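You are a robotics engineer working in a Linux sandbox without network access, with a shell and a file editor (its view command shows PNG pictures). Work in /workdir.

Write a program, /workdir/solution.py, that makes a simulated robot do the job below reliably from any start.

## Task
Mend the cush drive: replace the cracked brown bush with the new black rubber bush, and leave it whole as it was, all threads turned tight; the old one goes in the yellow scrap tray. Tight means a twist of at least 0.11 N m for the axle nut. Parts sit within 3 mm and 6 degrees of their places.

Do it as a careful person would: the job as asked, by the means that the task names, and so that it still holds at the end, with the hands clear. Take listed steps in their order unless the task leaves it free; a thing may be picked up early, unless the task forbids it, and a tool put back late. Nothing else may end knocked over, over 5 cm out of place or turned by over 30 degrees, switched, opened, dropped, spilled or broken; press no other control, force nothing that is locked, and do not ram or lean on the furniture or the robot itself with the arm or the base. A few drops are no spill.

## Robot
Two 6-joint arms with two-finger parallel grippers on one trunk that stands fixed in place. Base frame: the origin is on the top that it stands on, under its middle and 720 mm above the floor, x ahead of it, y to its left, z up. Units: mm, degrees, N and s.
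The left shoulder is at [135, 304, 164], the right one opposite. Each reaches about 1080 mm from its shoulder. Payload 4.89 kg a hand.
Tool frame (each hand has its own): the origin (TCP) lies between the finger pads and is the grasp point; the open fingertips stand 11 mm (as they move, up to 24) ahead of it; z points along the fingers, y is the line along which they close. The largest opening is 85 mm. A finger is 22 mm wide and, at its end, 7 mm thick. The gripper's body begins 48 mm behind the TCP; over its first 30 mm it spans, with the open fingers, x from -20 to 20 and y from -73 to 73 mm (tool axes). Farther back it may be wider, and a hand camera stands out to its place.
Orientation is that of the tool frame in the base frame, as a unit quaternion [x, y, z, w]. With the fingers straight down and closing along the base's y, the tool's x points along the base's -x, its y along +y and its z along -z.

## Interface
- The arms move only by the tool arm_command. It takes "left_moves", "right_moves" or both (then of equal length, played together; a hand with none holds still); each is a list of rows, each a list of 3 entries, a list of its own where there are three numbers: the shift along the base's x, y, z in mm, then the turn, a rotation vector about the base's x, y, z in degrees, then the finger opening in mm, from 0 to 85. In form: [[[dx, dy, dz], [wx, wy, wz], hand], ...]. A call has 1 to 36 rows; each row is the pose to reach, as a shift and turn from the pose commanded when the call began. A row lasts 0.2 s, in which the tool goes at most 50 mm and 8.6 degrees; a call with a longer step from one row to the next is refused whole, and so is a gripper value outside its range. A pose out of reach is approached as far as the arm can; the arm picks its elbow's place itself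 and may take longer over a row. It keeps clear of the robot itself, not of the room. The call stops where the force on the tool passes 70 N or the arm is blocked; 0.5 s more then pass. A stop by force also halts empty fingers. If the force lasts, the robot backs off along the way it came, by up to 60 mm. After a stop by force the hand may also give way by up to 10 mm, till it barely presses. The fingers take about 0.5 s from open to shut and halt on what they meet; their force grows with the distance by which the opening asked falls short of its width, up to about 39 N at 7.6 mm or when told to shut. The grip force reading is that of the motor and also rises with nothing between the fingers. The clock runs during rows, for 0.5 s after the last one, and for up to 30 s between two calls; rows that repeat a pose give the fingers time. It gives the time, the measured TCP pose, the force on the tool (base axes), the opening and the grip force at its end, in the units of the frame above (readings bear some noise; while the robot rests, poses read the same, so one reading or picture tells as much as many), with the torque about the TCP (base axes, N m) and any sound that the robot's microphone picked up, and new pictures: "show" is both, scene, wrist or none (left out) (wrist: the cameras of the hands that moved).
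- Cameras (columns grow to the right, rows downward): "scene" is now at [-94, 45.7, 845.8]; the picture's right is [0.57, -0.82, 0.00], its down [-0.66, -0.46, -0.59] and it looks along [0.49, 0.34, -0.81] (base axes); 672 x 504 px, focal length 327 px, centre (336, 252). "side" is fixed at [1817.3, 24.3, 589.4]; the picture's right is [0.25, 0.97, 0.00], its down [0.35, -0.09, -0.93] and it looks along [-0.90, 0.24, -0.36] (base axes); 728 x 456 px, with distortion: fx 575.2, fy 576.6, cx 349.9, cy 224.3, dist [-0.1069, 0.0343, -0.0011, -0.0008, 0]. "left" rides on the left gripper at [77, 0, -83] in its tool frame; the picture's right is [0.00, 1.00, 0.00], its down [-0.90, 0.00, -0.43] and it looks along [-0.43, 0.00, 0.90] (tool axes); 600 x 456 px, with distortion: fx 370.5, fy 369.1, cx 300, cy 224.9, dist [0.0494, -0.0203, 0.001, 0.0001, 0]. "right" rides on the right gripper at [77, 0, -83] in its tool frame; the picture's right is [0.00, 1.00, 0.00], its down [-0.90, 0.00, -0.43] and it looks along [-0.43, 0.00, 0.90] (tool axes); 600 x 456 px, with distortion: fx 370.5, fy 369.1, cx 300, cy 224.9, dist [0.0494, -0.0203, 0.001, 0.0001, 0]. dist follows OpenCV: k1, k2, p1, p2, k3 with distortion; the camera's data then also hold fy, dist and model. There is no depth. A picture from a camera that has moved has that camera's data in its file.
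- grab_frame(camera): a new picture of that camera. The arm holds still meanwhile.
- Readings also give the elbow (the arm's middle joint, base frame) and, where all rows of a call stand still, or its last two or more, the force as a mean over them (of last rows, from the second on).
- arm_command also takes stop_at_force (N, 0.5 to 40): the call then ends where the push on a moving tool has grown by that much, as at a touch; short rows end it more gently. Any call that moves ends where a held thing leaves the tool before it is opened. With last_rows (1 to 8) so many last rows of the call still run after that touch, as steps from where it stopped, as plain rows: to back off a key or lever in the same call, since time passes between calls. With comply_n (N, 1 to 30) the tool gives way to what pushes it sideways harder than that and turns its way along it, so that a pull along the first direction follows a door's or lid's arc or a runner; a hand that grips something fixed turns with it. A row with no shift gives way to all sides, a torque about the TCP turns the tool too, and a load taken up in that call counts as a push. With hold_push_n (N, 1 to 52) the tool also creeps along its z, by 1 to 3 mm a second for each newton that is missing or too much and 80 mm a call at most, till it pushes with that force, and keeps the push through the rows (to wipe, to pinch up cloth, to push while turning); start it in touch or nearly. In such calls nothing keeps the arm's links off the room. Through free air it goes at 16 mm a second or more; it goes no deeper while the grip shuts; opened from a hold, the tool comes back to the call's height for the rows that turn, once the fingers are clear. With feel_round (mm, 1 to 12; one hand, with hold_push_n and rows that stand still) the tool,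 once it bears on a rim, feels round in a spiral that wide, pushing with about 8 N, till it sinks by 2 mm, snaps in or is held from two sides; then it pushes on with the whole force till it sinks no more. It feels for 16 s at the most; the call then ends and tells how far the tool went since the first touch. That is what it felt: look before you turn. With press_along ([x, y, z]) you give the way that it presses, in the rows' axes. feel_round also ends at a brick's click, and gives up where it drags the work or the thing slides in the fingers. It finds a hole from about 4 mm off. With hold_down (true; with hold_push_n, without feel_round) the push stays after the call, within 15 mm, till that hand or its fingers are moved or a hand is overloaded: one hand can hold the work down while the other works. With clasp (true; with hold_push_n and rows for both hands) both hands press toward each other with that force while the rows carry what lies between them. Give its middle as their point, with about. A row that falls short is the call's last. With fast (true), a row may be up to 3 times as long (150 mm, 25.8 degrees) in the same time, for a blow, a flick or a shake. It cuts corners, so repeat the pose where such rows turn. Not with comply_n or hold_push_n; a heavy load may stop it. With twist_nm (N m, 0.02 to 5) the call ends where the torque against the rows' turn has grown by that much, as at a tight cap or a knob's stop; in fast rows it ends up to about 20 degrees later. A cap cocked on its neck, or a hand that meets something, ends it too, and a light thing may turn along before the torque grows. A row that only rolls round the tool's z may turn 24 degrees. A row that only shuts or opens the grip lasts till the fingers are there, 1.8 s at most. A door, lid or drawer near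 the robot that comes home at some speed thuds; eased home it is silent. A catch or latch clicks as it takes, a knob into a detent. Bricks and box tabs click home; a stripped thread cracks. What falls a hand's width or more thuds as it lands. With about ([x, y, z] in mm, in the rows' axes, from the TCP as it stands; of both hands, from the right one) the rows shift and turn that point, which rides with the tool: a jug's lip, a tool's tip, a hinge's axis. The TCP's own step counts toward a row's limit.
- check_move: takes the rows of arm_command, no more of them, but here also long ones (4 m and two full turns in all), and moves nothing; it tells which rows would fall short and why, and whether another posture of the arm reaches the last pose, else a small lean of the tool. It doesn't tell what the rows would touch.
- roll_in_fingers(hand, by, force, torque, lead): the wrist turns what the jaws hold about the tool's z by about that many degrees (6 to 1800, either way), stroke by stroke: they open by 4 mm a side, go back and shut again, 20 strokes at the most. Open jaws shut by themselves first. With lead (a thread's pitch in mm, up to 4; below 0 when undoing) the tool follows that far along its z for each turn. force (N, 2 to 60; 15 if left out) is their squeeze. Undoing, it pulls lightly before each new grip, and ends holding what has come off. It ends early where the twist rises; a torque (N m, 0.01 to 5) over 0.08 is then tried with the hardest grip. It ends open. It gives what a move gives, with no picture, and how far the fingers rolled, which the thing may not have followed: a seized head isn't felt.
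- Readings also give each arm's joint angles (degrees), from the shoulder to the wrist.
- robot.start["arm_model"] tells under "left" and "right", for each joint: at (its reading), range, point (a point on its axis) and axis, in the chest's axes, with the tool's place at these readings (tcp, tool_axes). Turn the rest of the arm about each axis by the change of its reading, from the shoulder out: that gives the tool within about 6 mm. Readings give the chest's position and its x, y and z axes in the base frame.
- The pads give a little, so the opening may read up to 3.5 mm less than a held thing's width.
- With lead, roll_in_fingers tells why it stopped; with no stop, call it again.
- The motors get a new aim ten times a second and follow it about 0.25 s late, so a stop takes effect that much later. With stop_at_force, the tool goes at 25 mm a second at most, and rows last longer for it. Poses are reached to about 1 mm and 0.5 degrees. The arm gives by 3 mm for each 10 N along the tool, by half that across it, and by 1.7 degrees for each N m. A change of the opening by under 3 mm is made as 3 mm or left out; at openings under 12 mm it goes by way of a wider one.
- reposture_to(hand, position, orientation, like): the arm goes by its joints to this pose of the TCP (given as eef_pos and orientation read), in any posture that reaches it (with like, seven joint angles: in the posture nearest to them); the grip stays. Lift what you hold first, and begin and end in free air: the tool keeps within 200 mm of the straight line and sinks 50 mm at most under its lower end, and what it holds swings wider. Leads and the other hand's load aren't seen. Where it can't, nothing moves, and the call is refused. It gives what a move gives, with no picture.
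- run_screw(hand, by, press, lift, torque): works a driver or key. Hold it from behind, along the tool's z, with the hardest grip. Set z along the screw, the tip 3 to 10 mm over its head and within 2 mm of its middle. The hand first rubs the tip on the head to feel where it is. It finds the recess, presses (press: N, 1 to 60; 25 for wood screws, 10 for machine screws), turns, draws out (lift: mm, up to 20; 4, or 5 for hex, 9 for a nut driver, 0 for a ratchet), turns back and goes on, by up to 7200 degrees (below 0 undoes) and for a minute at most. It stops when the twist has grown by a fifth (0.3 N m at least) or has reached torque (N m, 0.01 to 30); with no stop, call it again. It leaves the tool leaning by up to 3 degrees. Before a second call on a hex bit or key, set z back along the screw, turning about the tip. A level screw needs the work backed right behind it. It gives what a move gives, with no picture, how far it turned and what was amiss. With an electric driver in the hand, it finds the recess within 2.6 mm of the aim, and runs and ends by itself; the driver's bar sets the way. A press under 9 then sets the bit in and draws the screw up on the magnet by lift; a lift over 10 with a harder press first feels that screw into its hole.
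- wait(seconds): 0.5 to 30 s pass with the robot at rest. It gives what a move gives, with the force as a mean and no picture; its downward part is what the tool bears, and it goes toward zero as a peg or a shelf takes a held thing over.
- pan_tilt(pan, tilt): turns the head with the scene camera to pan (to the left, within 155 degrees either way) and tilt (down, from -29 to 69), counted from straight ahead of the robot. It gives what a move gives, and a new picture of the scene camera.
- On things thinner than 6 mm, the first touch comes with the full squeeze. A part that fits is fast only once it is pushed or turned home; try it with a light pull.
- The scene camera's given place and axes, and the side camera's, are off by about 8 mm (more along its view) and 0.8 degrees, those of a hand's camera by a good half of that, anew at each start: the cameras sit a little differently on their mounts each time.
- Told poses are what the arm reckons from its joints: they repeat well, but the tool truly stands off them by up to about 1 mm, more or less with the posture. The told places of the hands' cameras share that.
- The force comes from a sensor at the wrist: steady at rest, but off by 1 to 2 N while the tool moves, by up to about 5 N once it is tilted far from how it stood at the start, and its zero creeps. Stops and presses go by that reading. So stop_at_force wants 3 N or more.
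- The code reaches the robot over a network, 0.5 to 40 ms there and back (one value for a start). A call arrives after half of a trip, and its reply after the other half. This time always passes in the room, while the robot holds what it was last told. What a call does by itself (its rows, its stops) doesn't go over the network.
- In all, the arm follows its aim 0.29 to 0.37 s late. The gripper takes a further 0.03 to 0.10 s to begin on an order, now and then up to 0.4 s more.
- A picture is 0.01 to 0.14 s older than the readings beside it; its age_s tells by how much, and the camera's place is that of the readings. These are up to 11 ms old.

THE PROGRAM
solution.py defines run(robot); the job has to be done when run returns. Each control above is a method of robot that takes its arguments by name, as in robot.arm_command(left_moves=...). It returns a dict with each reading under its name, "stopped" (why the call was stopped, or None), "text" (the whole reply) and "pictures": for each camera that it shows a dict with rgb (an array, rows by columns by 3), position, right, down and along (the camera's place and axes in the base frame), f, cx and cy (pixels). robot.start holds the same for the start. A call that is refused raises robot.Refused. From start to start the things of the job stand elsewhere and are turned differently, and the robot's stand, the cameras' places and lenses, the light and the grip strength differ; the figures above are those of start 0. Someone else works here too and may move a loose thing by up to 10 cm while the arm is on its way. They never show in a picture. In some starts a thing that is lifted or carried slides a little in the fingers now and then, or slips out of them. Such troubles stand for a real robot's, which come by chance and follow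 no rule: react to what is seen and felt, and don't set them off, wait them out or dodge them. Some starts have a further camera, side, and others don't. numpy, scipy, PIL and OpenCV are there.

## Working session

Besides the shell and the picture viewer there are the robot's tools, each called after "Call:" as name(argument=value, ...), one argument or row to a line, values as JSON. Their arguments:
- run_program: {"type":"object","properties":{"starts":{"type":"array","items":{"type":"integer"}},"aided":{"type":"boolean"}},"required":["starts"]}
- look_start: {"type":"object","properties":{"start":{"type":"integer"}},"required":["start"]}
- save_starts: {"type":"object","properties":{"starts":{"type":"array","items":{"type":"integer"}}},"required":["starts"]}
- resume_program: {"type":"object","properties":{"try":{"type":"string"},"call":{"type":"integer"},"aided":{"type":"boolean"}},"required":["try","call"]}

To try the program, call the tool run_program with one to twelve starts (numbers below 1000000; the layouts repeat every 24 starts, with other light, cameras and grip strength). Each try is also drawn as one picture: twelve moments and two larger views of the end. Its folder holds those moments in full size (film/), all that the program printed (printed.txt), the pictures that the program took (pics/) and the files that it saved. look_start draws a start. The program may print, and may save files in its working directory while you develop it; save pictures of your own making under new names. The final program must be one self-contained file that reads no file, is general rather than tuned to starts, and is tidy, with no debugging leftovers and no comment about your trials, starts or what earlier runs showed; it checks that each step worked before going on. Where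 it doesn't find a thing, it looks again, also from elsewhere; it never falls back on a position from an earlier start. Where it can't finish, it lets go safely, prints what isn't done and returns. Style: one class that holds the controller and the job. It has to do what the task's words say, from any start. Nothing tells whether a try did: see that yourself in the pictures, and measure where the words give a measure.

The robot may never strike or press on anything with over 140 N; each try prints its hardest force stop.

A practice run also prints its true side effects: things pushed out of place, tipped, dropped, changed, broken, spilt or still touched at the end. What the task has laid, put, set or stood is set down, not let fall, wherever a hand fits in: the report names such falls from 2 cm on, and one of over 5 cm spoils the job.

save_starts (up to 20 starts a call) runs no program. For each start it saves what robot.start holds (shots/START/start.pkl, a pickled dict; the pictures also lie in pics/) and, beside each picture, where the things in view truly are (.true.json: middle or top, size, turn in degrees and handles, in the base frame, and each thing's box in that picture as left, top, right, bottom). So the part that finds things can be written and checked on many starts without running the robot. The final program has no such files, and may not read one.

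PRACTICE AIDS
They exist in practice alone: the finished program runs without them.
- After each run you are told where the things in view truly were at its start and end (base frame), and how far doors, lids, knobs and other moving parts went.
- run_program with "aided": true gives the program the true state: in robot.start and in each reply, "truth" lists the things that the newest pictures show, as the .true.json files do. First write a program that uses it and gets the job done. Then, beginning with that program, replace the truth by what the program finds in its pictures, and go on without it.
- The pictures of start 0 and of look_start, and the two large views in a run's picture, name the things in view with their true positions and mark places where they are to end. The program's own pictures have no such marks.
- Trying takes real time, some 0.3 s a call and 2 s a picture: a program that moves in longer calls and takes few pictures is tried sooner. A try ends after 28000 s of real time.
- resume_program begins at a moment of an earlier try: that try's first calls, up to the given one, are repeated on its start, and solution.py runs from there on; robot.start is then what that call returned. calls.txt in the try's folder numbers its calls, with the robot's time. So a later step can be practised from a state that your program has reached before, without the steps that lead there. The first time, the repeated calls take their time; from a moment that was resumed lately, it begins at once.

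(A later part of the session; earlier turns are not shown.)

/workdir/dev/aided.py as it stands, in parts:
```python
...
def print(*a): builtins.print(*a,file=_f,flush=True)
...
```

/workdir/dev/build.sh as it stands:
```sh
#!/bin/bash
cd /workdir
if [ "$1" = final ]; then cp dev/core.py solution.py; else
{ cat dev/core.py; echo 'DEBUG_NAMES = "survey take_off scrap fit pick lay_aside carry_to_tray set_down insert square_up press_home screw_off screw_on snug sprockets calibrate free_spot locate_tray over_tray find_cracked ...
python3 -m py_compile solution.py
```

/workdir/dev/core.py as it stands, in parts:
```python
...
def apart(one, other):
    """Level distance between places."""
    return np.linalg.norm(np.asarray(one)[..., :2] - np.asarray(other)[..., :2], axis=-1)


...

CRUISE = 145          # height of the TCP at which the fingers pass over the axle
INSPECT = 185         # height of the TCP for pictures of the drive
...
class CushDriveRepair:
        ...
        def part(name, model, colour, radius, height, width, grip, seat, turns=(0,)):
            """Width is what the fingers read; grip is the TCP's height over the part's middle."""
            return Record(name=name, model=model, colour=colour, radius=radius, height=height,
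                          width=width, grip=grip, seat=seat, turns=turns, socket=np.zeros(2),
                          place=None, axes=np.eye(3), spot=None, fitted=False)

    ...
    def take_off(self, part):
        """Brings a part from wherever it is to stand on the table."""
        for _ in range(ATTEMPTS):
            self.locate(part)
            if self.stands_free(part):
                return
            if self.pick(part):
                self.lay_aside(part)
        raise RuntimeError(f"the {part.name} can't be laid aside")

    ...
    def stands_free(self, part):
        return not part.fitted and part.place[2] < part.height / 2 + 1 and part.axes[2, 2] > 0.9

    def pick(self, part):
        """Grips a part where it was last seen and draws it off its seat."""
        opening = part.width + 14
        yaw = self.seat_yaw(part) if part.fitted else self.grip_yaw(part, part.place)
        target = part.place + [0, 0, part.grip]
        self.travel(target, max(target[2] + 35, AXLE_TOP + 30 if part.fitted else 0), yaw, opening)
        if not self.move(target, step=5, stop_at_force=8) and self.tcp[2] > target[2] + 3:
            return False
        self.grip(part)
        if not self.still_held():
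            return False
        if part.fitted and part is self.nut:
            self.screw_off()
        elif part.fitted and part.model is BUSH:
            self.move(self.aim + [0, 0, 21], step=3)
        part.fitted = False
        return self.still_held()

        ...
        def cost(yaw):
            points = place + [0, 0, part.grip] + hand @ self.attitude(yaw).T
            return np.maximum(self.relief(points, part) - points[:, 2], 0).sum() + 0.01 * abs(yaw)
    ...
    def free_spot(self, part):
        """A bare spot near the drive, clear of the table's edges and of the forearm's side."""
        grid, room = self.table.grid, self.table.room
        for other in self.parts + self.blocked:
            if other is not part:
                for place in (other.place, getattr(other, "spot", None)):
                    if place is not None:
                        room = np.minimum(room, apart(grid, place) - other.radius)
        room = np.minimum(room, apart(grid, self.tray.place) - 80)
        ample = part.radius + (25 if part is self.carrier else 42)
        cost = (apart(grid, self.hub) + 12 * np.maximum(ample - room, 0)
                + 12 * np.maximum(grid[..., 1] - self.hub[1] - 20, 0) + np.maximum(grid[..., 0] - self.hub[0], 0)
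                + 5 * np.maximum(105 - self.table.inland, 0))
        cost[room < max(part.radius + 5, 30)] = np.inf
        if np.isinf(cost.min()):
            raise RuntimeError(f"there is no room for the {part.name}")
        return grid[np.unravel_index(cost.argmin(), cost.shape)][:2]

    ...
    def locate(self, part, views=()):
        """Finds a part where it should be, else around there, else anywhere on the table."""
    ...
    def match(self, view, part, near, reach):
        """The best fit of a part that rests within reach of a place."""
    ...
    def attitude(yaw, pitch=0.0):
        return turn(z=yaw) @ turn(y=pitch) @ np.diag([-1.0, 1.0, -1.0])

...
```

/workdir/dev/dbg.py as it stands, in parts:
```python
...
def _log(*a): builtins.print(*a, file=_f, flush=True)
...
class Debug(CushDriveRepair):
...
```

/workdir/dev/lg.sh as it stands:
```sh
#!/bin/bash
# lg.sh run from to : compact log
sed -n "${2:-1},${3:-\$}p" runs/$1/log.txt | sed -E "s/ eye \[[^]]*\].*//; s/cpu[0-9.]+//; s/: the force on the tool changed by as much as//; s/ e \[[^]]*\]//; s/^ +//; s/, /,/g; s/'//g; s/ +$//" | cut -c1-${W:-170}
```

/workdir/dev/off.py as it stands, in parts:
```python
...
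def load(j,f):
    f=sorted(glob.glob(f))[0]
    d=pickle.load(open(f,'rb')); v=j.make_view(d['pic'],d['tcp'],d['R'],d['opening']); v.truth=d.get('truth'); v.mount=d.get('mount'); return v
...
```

```bash
cd /workdir; python3 - <<'E'
s=open('dev/core.py').read()
s=s.replace('''            self.locate(part)
            if self.stands_free(part):
                return
            if self.pick(part):
''','''            self.locate(part)
            if self.stands_free(part) and not self.in_the_way(part):
                return
            if self.pick(part):
''')
s=s.replace('''    def pick(self, part):
''','''    def in_the_way(self, part):
        """Whether a part stands by the spot that is kept for one still on the axle."""
        return any(apart(part.place, other.spot) < other.radius + part.radius + 12
                   for other in self.stack if other.fitted and other.spot is not None)

    def pick(self, part):
''')
s=s.replace('''        cost[room < max(part.radius + 5, 30)] = np.inf
''','''        cost[(room < max(part.radius + 5, 30)) | (np.abs(apart(grid, SHOULDER) - 500) > 260)] = np.inf
''')
s=s.replace('''CRUISE = 145 ''','''SHOULDER = (135, 304)
CRUISE = 145 ''')
open('dev/core.py','w').write(s)
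E
cat > dev/droptest.py <<'E'

# ---- drop test: lets go at a random row of some carries
import random, os
_carry, _play = Debug.carry, Debug.play
def carry(s, part, target, yaw):
    if not hasattr(s, 'rng'): s.rng = random.Random(int(abs(s.robot.start['left_eef_pos'][0] * 1000)) + SEED); s.drops = {}
    key = (part.name, apart(target, s.hub) < 60)
    s.armed = s.drops.get(key, 0) < NDROP.get(part.name, 1) and s.rng.random() < PDROP
    if s.armed: s.drops[key] = s.drops.get(key, 0) + 1
    s.calls = 0
    try: return _carry(s, part, target, yaw)
    finally: s.armed = False
def play(s, poses, **k):
    if getattr(s, 'armed', False):
        s.calls += 1
        if s.calls == 2:
            near = [i for i, p in enumerate(poses) if apart(p[0], s.hub) < NEAR] or [0]
            n = s.rng.choice(near); batch = poses[:n + 3][:36]
            rows = [[(p - s.aim).tolist(), Rotation.from_matrix(s.attitude(y, t) @ s.aim_axes.T).as_rotvec(degrees=True).tolist(), float(s.opening if i < n else s.held.width + 8)] for i, (p, y, t) in enumerate(batch)]
            s.reading = s.robot.arm_command(left_moves=rows)
            p, s.yaw, s.pitch = batch[-1]; s.aim, s.aim_axes = np.array(p, float), s.attitude(s.yaw, s.pitch)
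            _log('DROP', s.held.name, np.round(poses[n][0]), 'r=%.0f' % apart(poses[n][0], s.hub))
            s.dropped = s.held.name
            return False
    return _play(s, poses, **k)
_snap = Debug.snapshot
def snapshot(s):
    v = _snap(s)
    if getattr(s, 'dropped', None):
        t = pickle.load(open('%02d_%s.pkl' % (s.n, s.ctx), 'rb'))['truth'] or []
        word = {'axle nut': 'nut', 'new bush': 'black', 'cracked bush': 'brown', 'sprocket carrier': 'carrier'}.get(s.dropped, s.dropped)
        t = [x for x in t if word in x['name'] and 'centre' in x and not (word == 'black' and x['centre'][2] == 44 and x['yaw'] == 0)]
        if t: _log('LANDED', s.dropped, t[0]['centre'], 'r=%.0f' % apart(t[0]['centre'], s.hub), 'tilt', t[0]['tilt'], v.tag); s.dropped = None
    return v
Debug.carry, Debug.play, Debug.snapshot = carry, play, snapshot
SEED, PDROP, NEAR, NDROP = 0, 0.6, 1000, {'sprocket carrier': 0}
E
dev/build.sh dbg dev/droptest.py
```

```text
(no output)
```

Call:
run_program(
  starts=[8,14,15,16,17,18,19,20,21,22,23,24],
  aided=true,
)

```text
start 8: the program ran to its end; ended at 378 s after 224 calls; force stops 0; side effects: none; picture: runs/015_start8/film.png
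truly, at the start (base frame, mm): sprocket carrier middle [700.0, 375.0, 59.0], turned 0.0 degrees; wheel spacer middle [700.0, 375.0, 83.0], turned 0.0 degrees; thick axle washer middle [700.0, 375.0, 93.0], turned 0.0 degrees; black rubber bush middle [672.0, 347.0, 44.0], turned 0.0 degrees; black rubber bush middle [498.0, 267.0, 12.0], turned 7.0 degrees; axle nut middle [700.0, 375.0, 102.0], turned 0.0 degrees; scrap top [920.0, 375.0, 4.0], turned 0.0 degrees; leaflet middle [701.0, 586.0, 133.0], turned -1.0 degrees
truly, at the end (base frame, mm): sprocket carrier middle [515.0, 387.0, 18.0], turned 0.0 degrees; wheel spacer middle [413.0, 303.0, 6.0], turned 0.0 degrees; thick axle washer middle [572.0, 276.0, 4.0], turned 13.0 degrees; black rubber bush middle [672.0, 403.0, 44.0], turned 0.0 degrees; black rubber bush middle [672.0, 347.0, 44.0], turned 0.0 degrees; black rubber bush middle [498.0, 267.0, 12.0], turned 7.0 degrees; axle nut middle [385.0, 364.0, 6.0], turned 90.0 degrees; cracked brown bush middle [725.0, 346.0, 53.0], turned -27.0 degrees; scrap top [920.0, 375.0, 4.0], turned 0.0 degrees; leaflet middle [700.0, 614.0, 133.0], turned -9.0 degrees
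Stopped: the cracked bush doesn't get into the tray. Not done: put the cracked bush in the tray; fit the new bush; fit the sprocket carrier; fit the spacer; fit the washer; fit the axle nut.

start 14: the program ran to its end; ended at 352 s after 170 calls; force stops 0; side effects: none; picture: runs/015_start14/film.png
truly, at the start (base frame, mm): sprocket carrier middle [700.0, 375.0, 59.0], turned 0.0 degrees; wheel spacer middle [700.0, 375.0, 83.0], turned 0.0 degrees; thick axle washer middle [700.0, 375.0, 93.0], turned 0.0 degrees; black rubber bush middle [728.0, 403.0, 44.0], turned 0.0 degrees; black rubber bush middle [794.0, 382.0, 12.0], turned -128.0 degrees; axle nut middle [700.0, 375.0, 102.0], turned 0.0 degrees; cracked brown bush middle [728.0, 347.0, 44.0], turned 0.0 degrees; scrap top [920.0, 375.0, 4.0], turned 0.0 degrees; leaflet middle [578.0, 688.0, 133.0], turned 4.0 degrees
truly, at the end (base frame, mm): sprocket carrier middle [700.0, 375.0, 59.0], turned 0.0 degrees; wheel spacer middle [700.0, 375.0, 83.0], turned 0.0 degrees; thick axle washer middle [700.0, 375.0, 93.0], turned 0.0 degrees; black rubber bush middle [728.0, 403.0, 44.0], turned 0.0 degrees; black rubber bush middle [794.0, 382.0, 12.0], turned -128.0 degrees; axle nut middle [756.0, 366.0, 76.0], turned -7.0 degrees; cracked brown bush middle [728.0, 347.0, 44.0], turned 0.0 degrees; scrap top [920.0, 375.0, 4.0], turned 0.0 degrees; yellow scrap tray middle [920.0, 375.0, 15.0], turned 0.0 degrees; leaflet middle [578.0, 688.0, 133.0], turned 4.0 degrees
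Stopped: the axle nut isn't found. Not done: take off the axle nut; take off the washer; take off the spacer; take off the sprocket carrier; put the cracked bush in the tray; fit the new bush; fit the sprocket carrier; fit the spacer; fit the washer; fit the axle nut.

start 15: the program ran to its end; ended at 272 s after 133 calls; force stops 0; side effects: none; picture: runs/015_start15/film.png
truly, at the start (base frame, mm): sprocket carrier middle [700.0, 375.0, 59.0], turned 0.0 degrees; wheel spacer middle [700.0, 375.0, 83.0], turned 0.0 degrees; thick axle washer middle [700.0, 375.0, 93.0], turned 0.0 degrees; black rubber bush middle [658.0, 276.0, 12.0], turned 20.0 degrees; axle nut middle [700.0, 375.0, 102.0], turned 0.0 degrees; cracked brown bush middle [728.0, 347.0, 44.0], turned 0.0 degrees; scrap top [920.0, 375.0, 4.0], turned 0.0 degrees; leaflet middle [602.0, 646.0, 133.0], turned -4.0 degrees
truly, at the end (base frame, mm): sprocket carrier middle [700.0, 375.0, 59.0], turned 0.0 degrees; wheel spacer middle [700.0, 375.0, 83.0], turned 0.0 degrees; thick axle washer middle [700.0, 375.0, 93.0], turned 0.0 degrees; black rubber bush middle [658.0, 276.0, 12.0], turned 20.0 degrees; axle nut middle [740.0, 353.0, 76.0], turned -146.0 degrees; cracked brown bush middle [728.0, 347.0, 44.0], turned 0.0 degrees; scrap top [920.0, 375.0, 4.0], turned 0.0 degrees; yellow scrap tray middle [920.0, 375.0, 15.0], turned 0.0 degrees; leaflet middle [583.0, 717.0, 133.0], turned -19.0 degrees
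Stopped: the axle nut isn't found. Not done: take off the axle nut; take off the washer; take off the spacer; take off the sprocket carrier; put the cracked bush in the tray; fit the new bush; fit the sprocket carrier; fit the spacer; fit the washer; fit the axle nut.

start 16: the program ran to its end; ended at 196 s after 115 calls; force stops 0; side effects: none; picture: runs/015_start16/film.png
truly, at the start (base frame, mm): sprocket carrier middle [700.0, 375.0, 59.0], turned 0.0 degrees; wheel spacer middle [700.0, 375.0, 83.0], turned 0.0 degrees; thick axle washer middle [700.0, 375.0, 93.0], turned 0.0 degrees; black rubber bush middle [728.0, 403.0, 44.0], turned 0.0 degrees; black rubber bush middle [691.0, 244.0, 12.0], turned -28.0 degrees; axle nut middle [700.0, 375.0, 102.0], turned 0.0 degrees; cracked brown bush middle [728.0, 347.0, 44.0], turned 0.0 degrees; scrap top [920.0, 375.0, 4.0], turned 0.0 degrees; leaflet middle [617.0, 664.0, 133.0], turned 9.0 degrees
truly, at the end (base frame, mm): sprocket carrier middle [700.0, 375.0, 59.0], turned 0.0 degrees; wheel spacer middle [700.0, 375.0, 83.0], turned 0.0 degrees; thick axle washer middle [700.0, 375.0, 93.0], turned 0.0 degrees; black rubber bush middle [728.0, 403.0, 44.0], turned 0.0 degrees; black rubber bush middle [691.0, 244.0, 12.0], turned -28.0 degrees; axle nut middle [675.0, 354.0, 76.0], turned -136.0 degrees; cracked brown bush middle [728.0, 347.0, 44.0], turned 0.0 degrees; scrap top [920.0, 375.0, 4.0], turned 0.0 degrees; leaflet middle [617.0, 664.0, 133.0], turned 9.0 degrees; yellow scrap tray middle [920.0, 375.0, 15.0], turned 0.0 degrees
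Stopped: the axle nut can't be laid aside. Not done: take off the axle nut; take off the washer; take off the spacer; take off the sprocket carrier; put the cracked bush in the tray; fit the new bush; fit the sprocket carrier; fit the spacer; fit the washer; fit the axle nut.

start 17: the program ran to its end; ended at 350 s after 208 calls; force stops 0; side effects: none; picture: runs/015_start17/film.png
truly, at the start (base frame, mm): sprocket carrier middle [700.0, 375.0, 59.0], turned 0.0 degrees; wheel spacer middle [700.0, 375.0, 83.0], turned 0.0 degrees; thick axle washer middle [700.0, 375.0, 93.0], turned 0.0 degrees; black rubber bush middle [486.0, 443.0, 12.0], turned -47.0 degrees; axle nut middle [700.0, 375.0, 102.0], turned 0.0 degrees; cracked brown bush middle [728.0, 347.0, 44.0], turned 0.0 degrees; scrap top [920.0, 375.0, 4.0], turned 0.0 degrees; leaflet middle [636.0, 625.0, 133.0], turned -13.0 degrees
truly, at the end (base frame, mm): sprocket carrier middle [511.0, 327.0, 18.0], turned 0.0 degrees; wheel spacer middle [400.0, 396.0, 6.0], turned -141.0 degrees; thick axle washer middle [386.0, 275.0, 4.0], turned 0.0 degrees; black rubber bush middle [728.0, 403.0, 44.0], turned 0.0 degrees; black rubber bush middle [672.0, 403.0, 44.0], turned 0.0 degrees; black rubber bush middle [672.0, 347.0, 44.0], turned 0.0 degrees; black rubber bush middle [486.0, 443.0, 12.0], turned -47.0 degrees; axle nut middle [835.0, 272.0, 6.0], turned 90.0 degrees; cracked brown bush middle [880.0, 366.0, 17.0], turned 90.0 degrees; scrap top [920.0, 375.0, 4.0], turned 0.0 degrees
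Stopped: the cracked bush doesn't get into the tray. Not done: put the cracked bush in the tray; fit the new bush; fit the sprocket carrier; fit the spacer; fit the washer; fit the axle nut.

start 18: the program ran to its end; ended at 291 s after 130 calls; force stops 1, the hardest at 82 N; side effects: none; picture: runs/015_start18/film.png
truly, at the start (base frame, mm): sprocket carrier middle [700.0, 375.0, 59.0], turned 0.0 degrees; wheel spacer middle [700.0, 375.0, 83.0], turned 0.0 degrees; thick axle washer middle [700.0, 375.0, 93.0], turned 0.0 degrees; black rubber bush middle [591.0, 318.0, 12.0], turned -76.0 degrees; axle nut middle [700.0, 375.0, 102.0], turned 0.0 degrees; scrap top [920.0, 375.0, 4.0], turned 0.0 degrees
truly, at the end (base frame, mm): sprocket carrier middle [700.0, 375.0, 59.0], turned 0.0 degrees; wheel spacer middle [700.0, 375.0, 83.0], turned 0.0 degrees; thick axle washer middle [700.0, 375.0, 93.0], turned 0.0 degrees; black rubber bush middle [591.0, 318.0, 12.0], turned -76.0 degrees; axle nut middle [700.0, 375.0, 110.0], turned -96.0 degrees; scrap top [920.0, 375.0, 4.0], turned 0.0 degrees
Stopped: the hand was stopped on its way. Not done: take off the axle nut; take off the washer; take off the spacer; take off the sprocket carrier; put the cracked bush in the tray; fit the new bush; fit the sprocket carrier; fit the spacer; fit the washer; fit the axle nut.

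start 19: the program ran to its end; ended at 576 s after 328 calls; force stops 0; side effects: none; picture: runs/015_start19/film.png
truly, at the start (base frame, mm): sprocket carrier middle [700.0, 375.0, 59.0], turned 0.0 degrees; wheel spacer middle [700.0, 375.0, 83.0], turned 0.0 degrees; thick axle washer middle [700.0, 375.0, 93.0], turned 0.0 degrees; black rubber bush middle [482.0, 412.0, 12.0], turned -142.0 degrees; axle nut middle [700.0, 375.0, 102.0], turned 0.0 degrees; cracked brown bush middle [728.0, 347.0, 44.0], turned 0.0 degrees; scrap top [920.0, 375.0, 4.0], turned 0.0 degrees; leaflet middle [593.0, 706.0, 133.0], turned 5.0 degrees
truly, at the end (base frame, mm): sprocket carrier middle [700.0, 375.0, 59.0], turned 0.0 degrees; wheel spacer middle [700.0, 375.0, 83.0], turned 60.0 degrees; thick axle washer middle [700.0, 375.0, 93.0], turned -3.0 degrees; black rubber bush middle [728.0, 347.0, 44.0], turned -123.0 degrees; axle nut middle [700.0, 375.0, 102.0], turned -34.0 degrees; cracked brown bush middle [924.0, 376.0, 16.0], turned 45.0 degrees; scrap top [920.0, 375.0, 4.0], turned 0.0 degrees; yellow scrap tray middle [920.0, 375.0, 15.0], turned 0.0 degrees; leaflet middle [593.0, 706.0, 133.0], turned 5.0 degrees
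The cush drive is mended and the axle nut is tight.

start 20: the program ran to its end; ended at 337 s after 201 calls; force stops 0; side effects: none; picture: runs/015_start20/film.png
truly, at the start (base frame, mm): sprocket carrier middle [700.0, 375.0, 59.0], turned 0.0 degrees; wheel spacer middle [700.0, 375.0, 83.0], turned 0.0 degrees; thick axle washer middle [700.0, 375.0, 93.0], turned 0.0 degrees; black rubber bush middle [672.0, 347.0, 44.0], turned 0.0 degrees; black rubber bush middle [404.0, 422.0, 12.0], turned 1.0 degrees; axle nut middle [700.0, 375.0, 102.0], turned 0.0 degrees; scrap top [920.0, 375.0, 4.0], turned 0.0 degrees
truly, at the end (base frame, mm): sprocket carrier middle [517.0, 351.0, 18.0], turned 0.0 degrees; wheel spacer middle [400.0, 292.0, 6.0], turned -1.0 degrees; thick axle washer middle [897.0, 295.0, 4.0], turned 21.0 degrees; black rubber bush middle [728.0, 403.0, 44.0], turned 0.0 degrees; black rubber bush middle [672.0, 403.0, 44.0], turned 0.0 degrees; black rubber bush middle [672.0, 347.0, 44.0], turned 0.0 degrees; black rubber bush middle [404.0, 422.0, 12.0], turned 1.0 degrees; axle nut middle [388.0, 354.0, 6.0], turned 90.0 degrees; cracked brown bush middle [694.0, 258.0, 12.0], turned 179.0 degrees; scrap top [920.0, 375.0, 4.0], turned 0.0 degrees; yellow scrap tray middle [920.0, 375.0, 15.0], turned 0.0 degrees; leaflet middle [828.0, 578.0, 133.0], turned -2.0 degrees
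Stopped: the cracked bush doesn't get into the tray. Not done: put the cracked bush in the tray; fit the new bush; fit the sprocket carrier; fit the spacer; fit the washer; fit the axle nut.

start 21: the program ran to its end; ended at 339 s after 203 calls; force stops 0; side effects: none; picture: runs/015_start21/film.png
truly, at the start (base frame, mm): sprocket carrier middle [700.0, 375.0, 59.0], turned 0.0 degrees; wheel spacer middle [700.0, 375.0, 83.0], turned 0.0 degrees; thick axle washer middle [700.0, 375.0, 93.0], turned 0.0 degrees; black rubber bush middle [672.0, 347.0, 44.0], turned 0.0 degrees; black rubber bush middle [607.0, 449.0, 12.0], turned -134.0 degrees; axle nut middle [700.0, 375.0, 102.0], turned 0.0 degrees; scrap top [920.0, 375.0, 4.0], turned 0.0 degrees; leaflet middle [676.0, 670.0, 133.0], turned -2.0 degrees
truly, at the end (base frame, mm): 
Stopped: the new bush can't be laid aside. Not done: fit the new bush; fit the sprocket carrier; fit the spacer; fit the washer; fit the axle nut.

start 22: the program ran to its end; ended at 544 s after 303 calls; force stops 0; side effects: none; picture: runs/015_start22/film.png
truly, at the start (base frame, mm): sprocket carrier middle [700.0, 375.0, 59.0], turned 0.0 degrees; wheel spacer middle [700.0, 375.0, 83.0], turned 0.0 degrees; thick axle washer middle [700.0, 375.0, 93.0], turned 0.0 degrees; black rubber bush middle [728.0, 403.0, 44.0], turned 0.0 degrees; black rubber bush middle [672.0, 347.0, 44.0], turned 0.0 degrees; black rubber bush middle [592.0, 452.0, 12.0], turned 21.0 degrees; axle nut middle [700.0, 375.0, 102.0], turned 0.0 degrees; cracked brown bush middle [728.0, 347.0, 44.0], turned 0.0 degrees; scrap top [920.0, 375.0, 4.0], turned 0.0 degrees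; leaflet middle [695.0, 677.0, 133.0], turned -19.0 degrees
truly, at the end (base frame, mm): sprocket carrier middle [700.0, 375.0, 59.0], turned 0.0 degrees; wheel spacer middle [700.0, 375.0, 83.0], turned -10.0 degrees; thick axle washer middle [700.0, 375.0, 93.0], turned 0.0 degrees; black rubber bush middle [728.0, 403.0, 44.0], turned 0.0 degrees; black rubber bush middle [672.0, 347.0, 44.0], turned 0.0 degrees; black rubber bush middle [728.0, 347.0, 44.0], turned -24.0 degrees; axle nut middle [700.0, 375.0, 102.0], turned 19.0 degrees; cracked brown bush middle [924.0, 376.0, 16.0], turned 65.0 degrees; scrap top [920.0, 375.0, 4.0], turned 0.0 degrees; yellow scrap tray middle [920.0, 375.0, 15.0], turned 0.0 degrees; leaflet middle [695.0, 677.0, 133.0], turned -19.0 degrees
The cush drive is mended and the axle nut is tight.

start 23: the program ran to its end; ended at 498 s after 277 calls; force stops 0; side effects: none; picture: runs/015_start23/film.png
truly, at the start (base frame, mm): sprocket carrier middle [700.0, 375.0, 59.0], turned 0.0 degrees; wheel spacer middle [700.0, 375.0, 83.0], turned 0.0 degrees; thick axle washer middle [700.0, 375.0, 93.0], turned 0.0 degrees; black rubber bush middle [672.0, 347.0, 44.0], turned 0.0 degrees; black rubber bush middle [538.0, 453.0, 12.0], turned 16.0 degrees; axle nut middle [700.0, 375.0, 102.0], turned 0.0 degrees; scrap top [920.0, 375.0, 4.0], turned 0.0 degrees; leaflet middle [809.0, 642.0, 133.0], turned -6.0 degrees
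truly, at the end (base frame, mm): sprocket carrier middle [700.0, 375.0, 59.0], turned 0.0 degrees; wheel spacer middle [700.0, 375.0, 83.0], turned 0.0 degrees; thick axle washer middle [700.0, 375.0, 93.0], turned 0.0 degrees; black rubber bush middle [672.0, 347.0, 44.0], turned 0.0 degrees; black rubber bush middle [728.0, 347.0, 44.0], turned -29.0 degrees; axle nut middle [700.0, 375.0, 102.0], turned -42.0 degrees; cracked brown bush middle [925.0, 377.0, 16.0], turned 45.0 degrees; scrap top [920.0, 375.0, 4.0], turned 0.0 degrees; leaflet middle [809.0, 642.0, 133.0], turned -6.0 degrees; yellow scrap tray middle [920.0, 375.0, 15.0], turned 0.0 degrees
The cush drive is mended and the axle nut is tight.

start 24: the program ran to its end; ended at 372 s after 226 calls; force stops 0; side effects: cd bush4 on the floor; picture: runs/015_start24/film.png
truly, at the start (base frame, mm): sprocket carrier middle [700.0, 375.0, 59.0], turned 0.0 degrees; wheel spacer middle [700.0, 375.0, 83.0], turned 0.0 degrees; thick axle washer middle [700.0, 375.0, 93.0], turned 0.0 degrees; black rubber bush middle [728.0, 403.0, 44.0], turned 0.0 degrees; black rubber bush middle [795.0, 260.0, 12.0], turned 150.0 degrees; axle nut middle [700.0, 375.0, 102.0], turned 0.0 degrees; cracked brown bush middle [728.0, 347.0, 44.0], turned 0.0 degrees; scrap top [920.0, 375.0, 4.0], turned 0.0 degrees; leaflet middle [789.0, 635.0, 133.0], turned 12.0 degrees
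truly, at the end (base frame, mm): sprocket carrier middle [517.0, 375.0, 18.0], turned 1.0 degrees; wheel spacer middle [409.0, 300.0, 6.0], turned 1.0 degrees; thick axle washer middle [570.0, 255.0, 4.0], turned 150.0 degrees; black rubber bush middle [728.0, 403.0, 44.0], turned 0.0 degrees; black rubber bush middle [672.0, 403.0, 44.0], turned 0.0 degrees; black rubber bush middle [672.0, 347.0, 44.0], turned 0.0 degrees; black rubber bush middle [725.0, -1486.0, -707.0], turned 178.0 degrees; axle nut middle [388.0, 393.0, 6.0], turned -150.0 degrees; cracked brown bush middle [926.0, 374.0, 16.0], turned 45.0 degrees; scrap top [920.0, 375.0, 4.0], turned 0.0 degrees; leaflet middle [789.0, 635.0, 133.0], turned 12.0 degrees; yellow scrap tray middle [920.0, 375.0, 15.0], turned 0.0 degrees
Stopped: the new bush can't be laid aside. Not done: fit the new bush; fit the sprocket carrier; fit the spacer; fit the washer; fit the axle nut.
```

```bash
cd /workdir; cat > dev/drops.sh <<'E'
for d in runs/$1_start*; do echo "${d#runs/}: $(grep -h '^DROP\|^LANDED' $d/log.txt | sed -E 's/^DROP (axle |cracked |new |sprocket )?(\w+) \[[^]]* ([0-9]+)\.\] /| \2 z\3 /; s/^LANDED [a-z ]+\[[0-9.-]+, [0-9.-]+, ([0-9.-]+)\.0\]/→ z\1/; s/ v[0-9]+//; s/tilt /t/' | tr '\n' ' ')"; done
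E
bash dev/drops.sh 015; W=140 dev/lg.sh 015_start18 | grep -v "^locate (\|^-> locate None\|^match\|^see_\|^-> pick True\|^-> match\|^candidates" | tail -32
```

```text
015_start14: | nut z148 r=21 → z76 r=57 t110 
015_start15: | nut z148 r=28 → z76 r=45 t110 
015_start16: | nut z148 r=35 → z76 r=36 t20 
015_start17: | spacer z115 r=56 → z72 r=61 t180 | bush z88 r=185 → z17 r=180 t90 
015_start18: | nut z148 r=11 → z110 r=1 t0 
015_start19: | nut z76 r=293 → z6 r=275 t0 | washer z144 r=18 → z93 r=1 t0 | bush z88 r=163 → z12 r=183 t0 | spacer z74 r=192 → z6 r=208 t0 | nut z76 r=186 → z6 r=215 t0 
015_start20: | washer z108 r=117 → z4 r=213 t0 | spacer z74 r=195 → z6 r=182 t0 | bush z126 r=71 → z12 r=117 t0 
015_start21: | nut z114 r=99 → z11 r=94 t31 | bush z88 r=223 → z16 r=200 t0 | bush z126 r=99 
015_start22: | nut z114 r=104 → z6 r=200 t0 | bush z126 r=71 → z12 r=129 t0 | washer z73 r=237 → z4 r=259 t0 
015_start23: | nut z114 r=76 → z72 r=66 t0 | spacer z74 r=171 → z6 r=142 t0 
015_start24: | nut z76 r=156 → z6 r=156 t0 | washer z144 r=19 → z70 r=42 t180 | bush z126 r=103 → z-707 r=1861 t90 
015_start8: | washer z111 r=72 → z70 r=64 t0 | spacer z142 r=40 → z6 r=128 t0 | bush z126 r=71 → z53 r=38 t43 
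. 232.7 [727.8,401.7,175.6] y-120.0 F [0.2,-0.1,-0.1] Tz 0.0 o 84.8
PIC v24
-> see_loose False ([670.9,360.3,124.8],yaw0.6 tilt0,False)
. 240.7 [727.4,347.6,175.5] y135.5 F [0.2,-0.4,0.3] Tz 0.04 o 84.8
PIC v25
-> see_loose False ([670.9,360.3,124.8],yaw0.6 tilt0,False)
. 242.5 [704.1,373.1,176.1] y164.7 F [0.1,-0.3,0.4] Tz 0.01 o 84.8
PIC v26
-> see_loose False ([670.9,360.3,124.8],yaw0.6 tilt0,False)
. 245.0 [704.3,373.4,400.1] y164.7 F [-0.1,-0.5,-0.4] Tz -0.01 o 84.8
. 250.3 [619.9,149.8,399.8] y0.0 F [0.0,-0.1,0.3] Tz 0.02 o 84.8
PIC v27
-> candidates ([713.7,396.8,71.7])
. 257.7 [713.3,397.2,175.8] y-120.0 F [-0.7,-0.1,0.5] Tz 0.02 o 84.8
PIC v28
-> see_loose False ([670.9,360.3,124.8],yaw0.6 tilt0,False)
. 260.3 [713.8,397.2,399.6] y-120.0 F [0.0,-0.4,-0.8] Tz -0.01 o 84.8
. 264.4 [620.0,580.4,400.1] y0.0 F [0.1,-0.8,0.0] Tz 0.01 o 84.8
PIC v29
-> candidates ([727.0,405.8,71.7],[669.6,348.9,71.7],[767.7,445.3,12.6])
. 272.4 [726.8,405.6,176.0] y-120.0 F [0.1,0.1,-0.3] Tz 0.04 o 84.8
PIC v30
-> see_loose False ([670.9,360.3,124.8],yaw0.6 tilt0,False)
. 277.8 [669.6,349.0,175.4] y39.8 F [0.2,0.6,0.0] Tz 0.01 o 84.8
PIC v31
-> see_loose False ([670.9,360.3,124.8],yaw0.6 tilt0,False)
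. 283.2 [767.9,445.7,145.3] y-120.0 F [-0.1,-0.3,0.8] Tz 0.0 o 84.8
PIC v32
-> see_loose False ([670.9,360.3,124.8],yaw0.6 tilt0,False)
. 286.2 [767.4,445.6,399.7] y-120.0 F [-0.3,-0.5,-0.1] Tz -0.01 o 84.8
. 290.1 [360.1,180.2,403.0] y-0.6 F [2.3,6.6,0.0] Tz 0.26 o 84.5  row 17 (right hand): the force on the tool passed its limit at 8 [stops so
. 291.0 [361.5,181.6,405.2] y-0.6 F [4.1,12.5,3.6] Tz 0.44 o 83.5   [stops so far: 1,the hardest at 82 N]
```

```bash
cd /workdir; for s in 20 21; do n=$(grep -n "^DROP .* bush" runs/015_start$s/log.txt | tail -1 | cut -d: -f1); W=130 dev/lg.sh 015_start$s $n $((n+75)) | grep -v "^locate (\|^-> locate None\|^match\|^see_\|^-> pick True\|^candidates\|^\. .*o 8[45]" | head -34; echo; done
```

```text
DROP cracked bush [767. 353. 126.] r=71
. 244.8 [806.0,358.9,125.9] y-26.9 F [0.2,-0.7,-0.5] Tz 0.01 o 39.5
-> carry_to_tray False
. 245.7 [805.9,358.9,145.6] y-26.9 F [0.8,-0.3,0.0] Tz 0.0 o 39.5
PIC v24
LANDED cracked bush [694.0,258.0,12.0] r=117 tilt 0 v24
-> match (0.00,None,None)
-> see_loose False ([805.9,358.9,98.5],yaw0.0 tilt0,False)
PIC v25
-> candidates ([887.8,299.0,12.0])
PIC v26
-> match (0.62,[889.6,294.9,12.0],yaw0.0 tilt0)
-> see_loose True ([889.6,294.9,12.0],yaw0.0 tilt0,False)
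locate_tray ()
PIC v27
-> locate_tray None ([922.5,375.7,0.0],0.00)
pick (cracked bush)
. 268.0 [889.8,295.2,75.2] y-75.0 F [0.6,-0.2,0.4] Tz 0.02 o 40.0
. 270.3 [889.8,295.2,39.1] y-75.0 F [1.0,-0.2,0.0] Tz 0.0 o 40.0 {stop_at_force: 8}
. 271.4 [889.8,295.2,39.0] y-75.0 F [0.6,-0.4,0.2] Tz 0.0 o 16.0
. 272.5 [889.8,295.2,39.0] y-75.0 F [0.8,-0.1,0.1] Tz 0.0 o 40.0
-> pick False
. 274.2 [889.8,295.1,145.1] y-75.0 F [0.2,0.1,-0.2] Tz -0.01 o 40.0
PIC v28
-> match (0.58,[889.9,294.7,12.0],yaw0.0 tilt0)
-> see_loose True ([889.9,294.7,12.0],yaw0.0 tilt0,False)
locate_tray ()
PIC v29
-> locate_tray None ([924.2,374.7,0.0],0.00)
pick (cracked bush)
. 283.7 [890.1,294.4,74.8] y-75.0 F [0.4,-0.5,0.3] Tz 0.02 o 40.0
. 286.0 [889.9,294.5,39.5] y-75.0 F [0.2,-0.5,0.1] Tz 0.01 o 40.0 {stop_at_force: 8}
. 287.1 [889.9,294.5,39.4] y-75.0 F [0.1,-0.6,0.3] Tz 0.01 o 16.0
. 288.4 [889.9,294.5,39.4] y-75.0 F [0.3,-0.3,0.2] Tz 0.01 o 40.0

DROP new bush [622. 436. 126.] r=99
. 282.0 [651.7,410.0,125.1] y-16.9 F [-0.8,0.1,-0.5] Tz -0.01 o 39.6
-> insert False
. 283.0 [652.4,410.4,155.7] y-16.9 F [-0.7,0.2,-0.6] Tz -0.01 o 39.6
PIC v29
-> match (0.59,[663.9,407.3,58.0],yaw0.0 tilt0)
-> see_loose True ([663.9,407.3,58.0],yaw0.0 tilt0,False)
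take_off (new bush)
PIC v30
-> match (0.57,[664.9,409.0,58.0],yaw0.0 tilt0)
-> see_loose True ([664.9,409.0,58.0],yaw0.0 tilt0,False)
pick (new bush)
. 287.2 [664.6,409.1,120.4] y-15.0 F [-0.3,-0.1,0.2] Tz 0.01 o 40.4
. 289.2 [664.9,409.0,85.3] y-15.0 F [-0.5,0.1,0.6] Tz 0.0 o 40.4 {stop_at_force: 8}
. 290.3 [664.9,409.0,85.2] y-15.0 F [-0.6,-0.1,0.8] Tz 0.0 o 15.6
. 291.3 [664.9,409.0,85.1] y-15.0 F [-0.5,0.2,0.7] Tz 0.0 o 40.4
-> pick False
. 292.5 [664.6,409.0,156.2] y-15.0 F [-0.6,0.7,-0.4] Tz -0.02 o 40.4
PIC v31
-> match (0.64,[666.3,408.8,58.0],yaw0.0 tilt0)
-> see_loose True ([666.3,408.8,58.0],yaw0.0 tilt0,False)
pick (new bush)
. 295.9 [666.6,408.5,120.5] y-15.0 F [-0.6,0.1,0.6] Tz 0.0 o 40.4
. 298.1 [666.7,408.7,85.6] y-15.0 F [-0.5,-0.6,0.9] Tz -0.01 o 40.4 {stop_at_force: 8}
. 299.1 [666.7,408.7,85.6] y-15.0 F [-0.5,-0.6,0.8] Tz 0.0 o 16.4
. 300.1 [666.7,408.7,85.5] y-15.0 F [-0.5,-0.5,0.6] Tz -0.01 o 40.4
-> pick False
. 301.4 [666.0,408.6,156.3] y-15.0 F [-0.2,-0.1,-0.1] Tz -0.01 o 40.4
PIC v32
-> match (0.56,[665.5,409.4,58.0],yaw0.0 tilt0)
-> see_loose True ([665.5,409.4,58.0],yaw0.0 tilt0,False)
pick (new bush)
. 305.1 [666.0,409.5,120.5] y-15.0 F [-0.5,0.1,-0.1] Tz 0.0 o 40.4
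. 307.3 [666.0,409.5,85.7] y-15.0 F [-0.3,-0.5,0.5] Tz 0.0 o 40.4 {stop_at_force: 8}
```

```bash
cd /workdir; cat dev/pm.py; for s in 14 15 16 8 17 20 21; do grep -h "^LANDED" runs/015_start$s/log.txt | tr '\n' ';'; echo; done
```

```text
import sys,pickle,glob,cv2,numpy as np
# usage: pm.py out cols scale pattern...
out=sys.argv[1]; cols=int(sys.argv[2]); sc=float(sys.argv[3])
ims=[]
for pat in sys.argv[4:]:
    for f in sorted(glob.glob(pat)):
        d=pickle.load(open(f,'rb')); im=np.ascontiguousarray(d['pic']['rgb'][:,:,::-1])
        im=cv2.resize(im,None,fx=sc,fy=sc,interpolation=cv2.INTER_AREA if sc<1 else cv2.INTER_CUBIC)
        cv2.putText(im,f.replace('runs/','')[:-4],(3,12),0,0.4,(0,0,255),1)
        ims.append(im)
while len(ims)%cols: ims.append(np.zeros_like(ims[0]))
cv2.imwrite('tmp/%s.png'%out,np.vstack([np.hstack(ims[i:i+cols]) for i in range(0,len(ims),cols)]))
LANDED axle nut [756.0, 366.0, 76.0] r=57 tilt 110 v29;
LANDED axle nut [740.0, 353.0, 76.0] r=45 tilt 110 v09;
LANDED axle nut [674.0, 351.0, 76.0] r=36 tilt 20 v09;
LANDED washer [645.0, 343.0, 70.0] r=64 tilt 0 v11;LANDED spacer [576.0, 345.0, 6.0] r=128 tilt 0 v16;LANDED cracked bush [725.0, 346.0, 53.0] r=38 tilt 43 v24;
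LANDED spacer [639.0, 378.0, 72.0] r=61 tilt 180 v13;LANDED cracked bush [880.0, 366.0, 17.0] r=180 tilt 90 v21;
LANDED washer [897.0, 295.0, 4.0] r=213 tilt 0 v11;LANDED spacer [527.0, 318.0, 6.0] r=182 tilt 0 v15;LANDED cracked bush [694.0, 258.0, 12.0] r=117 tilt 0 v24;
LANDED axle nut [787.0, 338.0, 11.0] r=94 tilt 31 v09;LANDED cracked bush [900.0, 371.0, 16.0] r=200 tilt 0 v24;
```

```bash
cd /workdir; python3 - <<'E'
import pickle,numpy as np
print([np.round(pickle.load(open(f'shots/{s}/start.pkl','rb'))['right_eef_pos']).astype(int).tolist() for s in range(24)])
E
grep -h -B3 "see_loose True" runs/014_start*/log.txt | grep -A1 "match (v" | grep -v "^--" | paste - - | sed -E 's/ +match \(v[0-9]+,([a-z ]+),.*,([0-9]+)\)\s+-> match \(([0-9.]+).*/\1 \2 \3/' | grep " 15 " | sort | awk '{k=$1" "$2; v=$NF; if(!(k in mn)){mn[k]=v}; mx[k]=v; n[k]++} END{for(k in mn) print k,mn[k],mx[k],n[k]}'
grep -h -A1 "match (v.*\(nut\|spacer\),.*,15)" runs/014_start*/log.txt | grep -- "-> match" | sed -E 's/.*match \(([0-9.]+).*/\1/' | sort | head -8 | tr '\n' ' '
python3 dev/pm.py a 4 0.55 'runs/015_start14/10_*' 'runs/015_start15/10_*' 'runs/015_start16/10_*' 'runs/015_start8/25_*' 'runs/015_start17/22_*' 'runs/015_start21/10_*' 'runs/015_start21/29_*' 'runs/015_start20/25_*'
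```

```text
[[474, -21, 297], [474, -18, 389], [560, 26, 312], [381, 75, 393], [466, 91, 301], [474, 0, 390], [388, -4, 376], [386, 47, 358], [558, 52, 310], [388, -5, 368], [560, 40, 310], [386, 46, 329], [474, 31, 300], [385, 50, 340], [559, 39, 310], [474, -15, 386], [474, -19, 298], [467, 86, 358], [384, 61, 364], [387, 37, 343], [387, 26, 334], [387, 26, 368], [471, 57, 293], [385, 52, 300]]
washer 15 0.97 0.98 24
cracked bush 0.77 0.81 11
new bush 0.76 0.89 24
sprocket carrier 0.88 0.94 23
0.00 0.00 0.00 0.82 0.84 0.86 0.86 0.87 
```

View /workdir/tmp/a.png

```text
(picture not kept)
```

```bash
cd /workdir; python3 - <<'E'
import re,glob,numpy as np
E=[];I=[]
for f in glob.glob('runs/014_start*/log.txt'):
    L=open(f).read().split('\n'); hub=None; part=None
    for i,l in enumerate(L):
        m=re.search(r'calibrate True \(\[([\d.]+), ([\d.]+)',l)
        if m: hub=np.array([float(m[1]),float(m[2])])
        if "'stop_at_force': 8}" in l and 'row' not in l:
            E.append([float(x) for x in re.search(r' e \[([^\]]*)\]',l)[1].split()][:2])
        m=re.match(r' +insert \((.*)\)',l)
        if m and 'bush' not in m[1]:
            for k in L[i:i+14]:
                if 'stop_at_force' in k:
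                    p=[float(x) for x in re.search(r'\[([^\]]*)\]',k)[1].split(',')]; I.append([p[0]-hub[0],p[1]-hub[1]]); break
E=np.array(E);I=np.array(I)
print('pick',len(E),E.mean(0),E.std(0),np.abs(E).max(0)); print('insert',len(I),I.mean(0),I.std(0),np.abs(I).max(0))
E
grep -h "calibrate True" runs/01[345]*/log.txt | sed -E 's/.*\(\[([0-9.]+), ([0-9.]+), 0.0\],([-0-9.]+)\).*/\1,\2,\3/' | tr '\n' ' '
```

```text
pick 118 [ 0.09576271 -0.02372881] [0.26406024 0.24414429] [0.7 0.6]
insert 44 [0.04772727 0.025     ] [0.33062519 0.2478315 ] [0.9 0.7]
700.2,374.6,-0.14 700.2,374.7,0.05 699.8,374.6,-0.10 700.5,375.7,0.22 700.5,374.6,-0.07 699.7,374.8,0.02 700.4,374.9,-0.06 700.2,375.1,-0.07 700.4,373.5,0.01 699.9,424.7,0.06 700.3,374.9,-0.10 700.2,374.9,0.02 699.9,375.4,0.12 699.6,375.6,0.17 700.3,375.5,0.01 700.4,374.4,-0.11 699.7,375.7,-0.14 699.7,374.1,-0.02 700.2,374.4,0.05 700.6,375.0,0.07 700.0,375.0,0.14 699.9,374.6,-0.01 700.2,374.4,0.06 699.9,374.8,0.09 700.4,375.3,-0.06 700.0,375.3,0.12 
```

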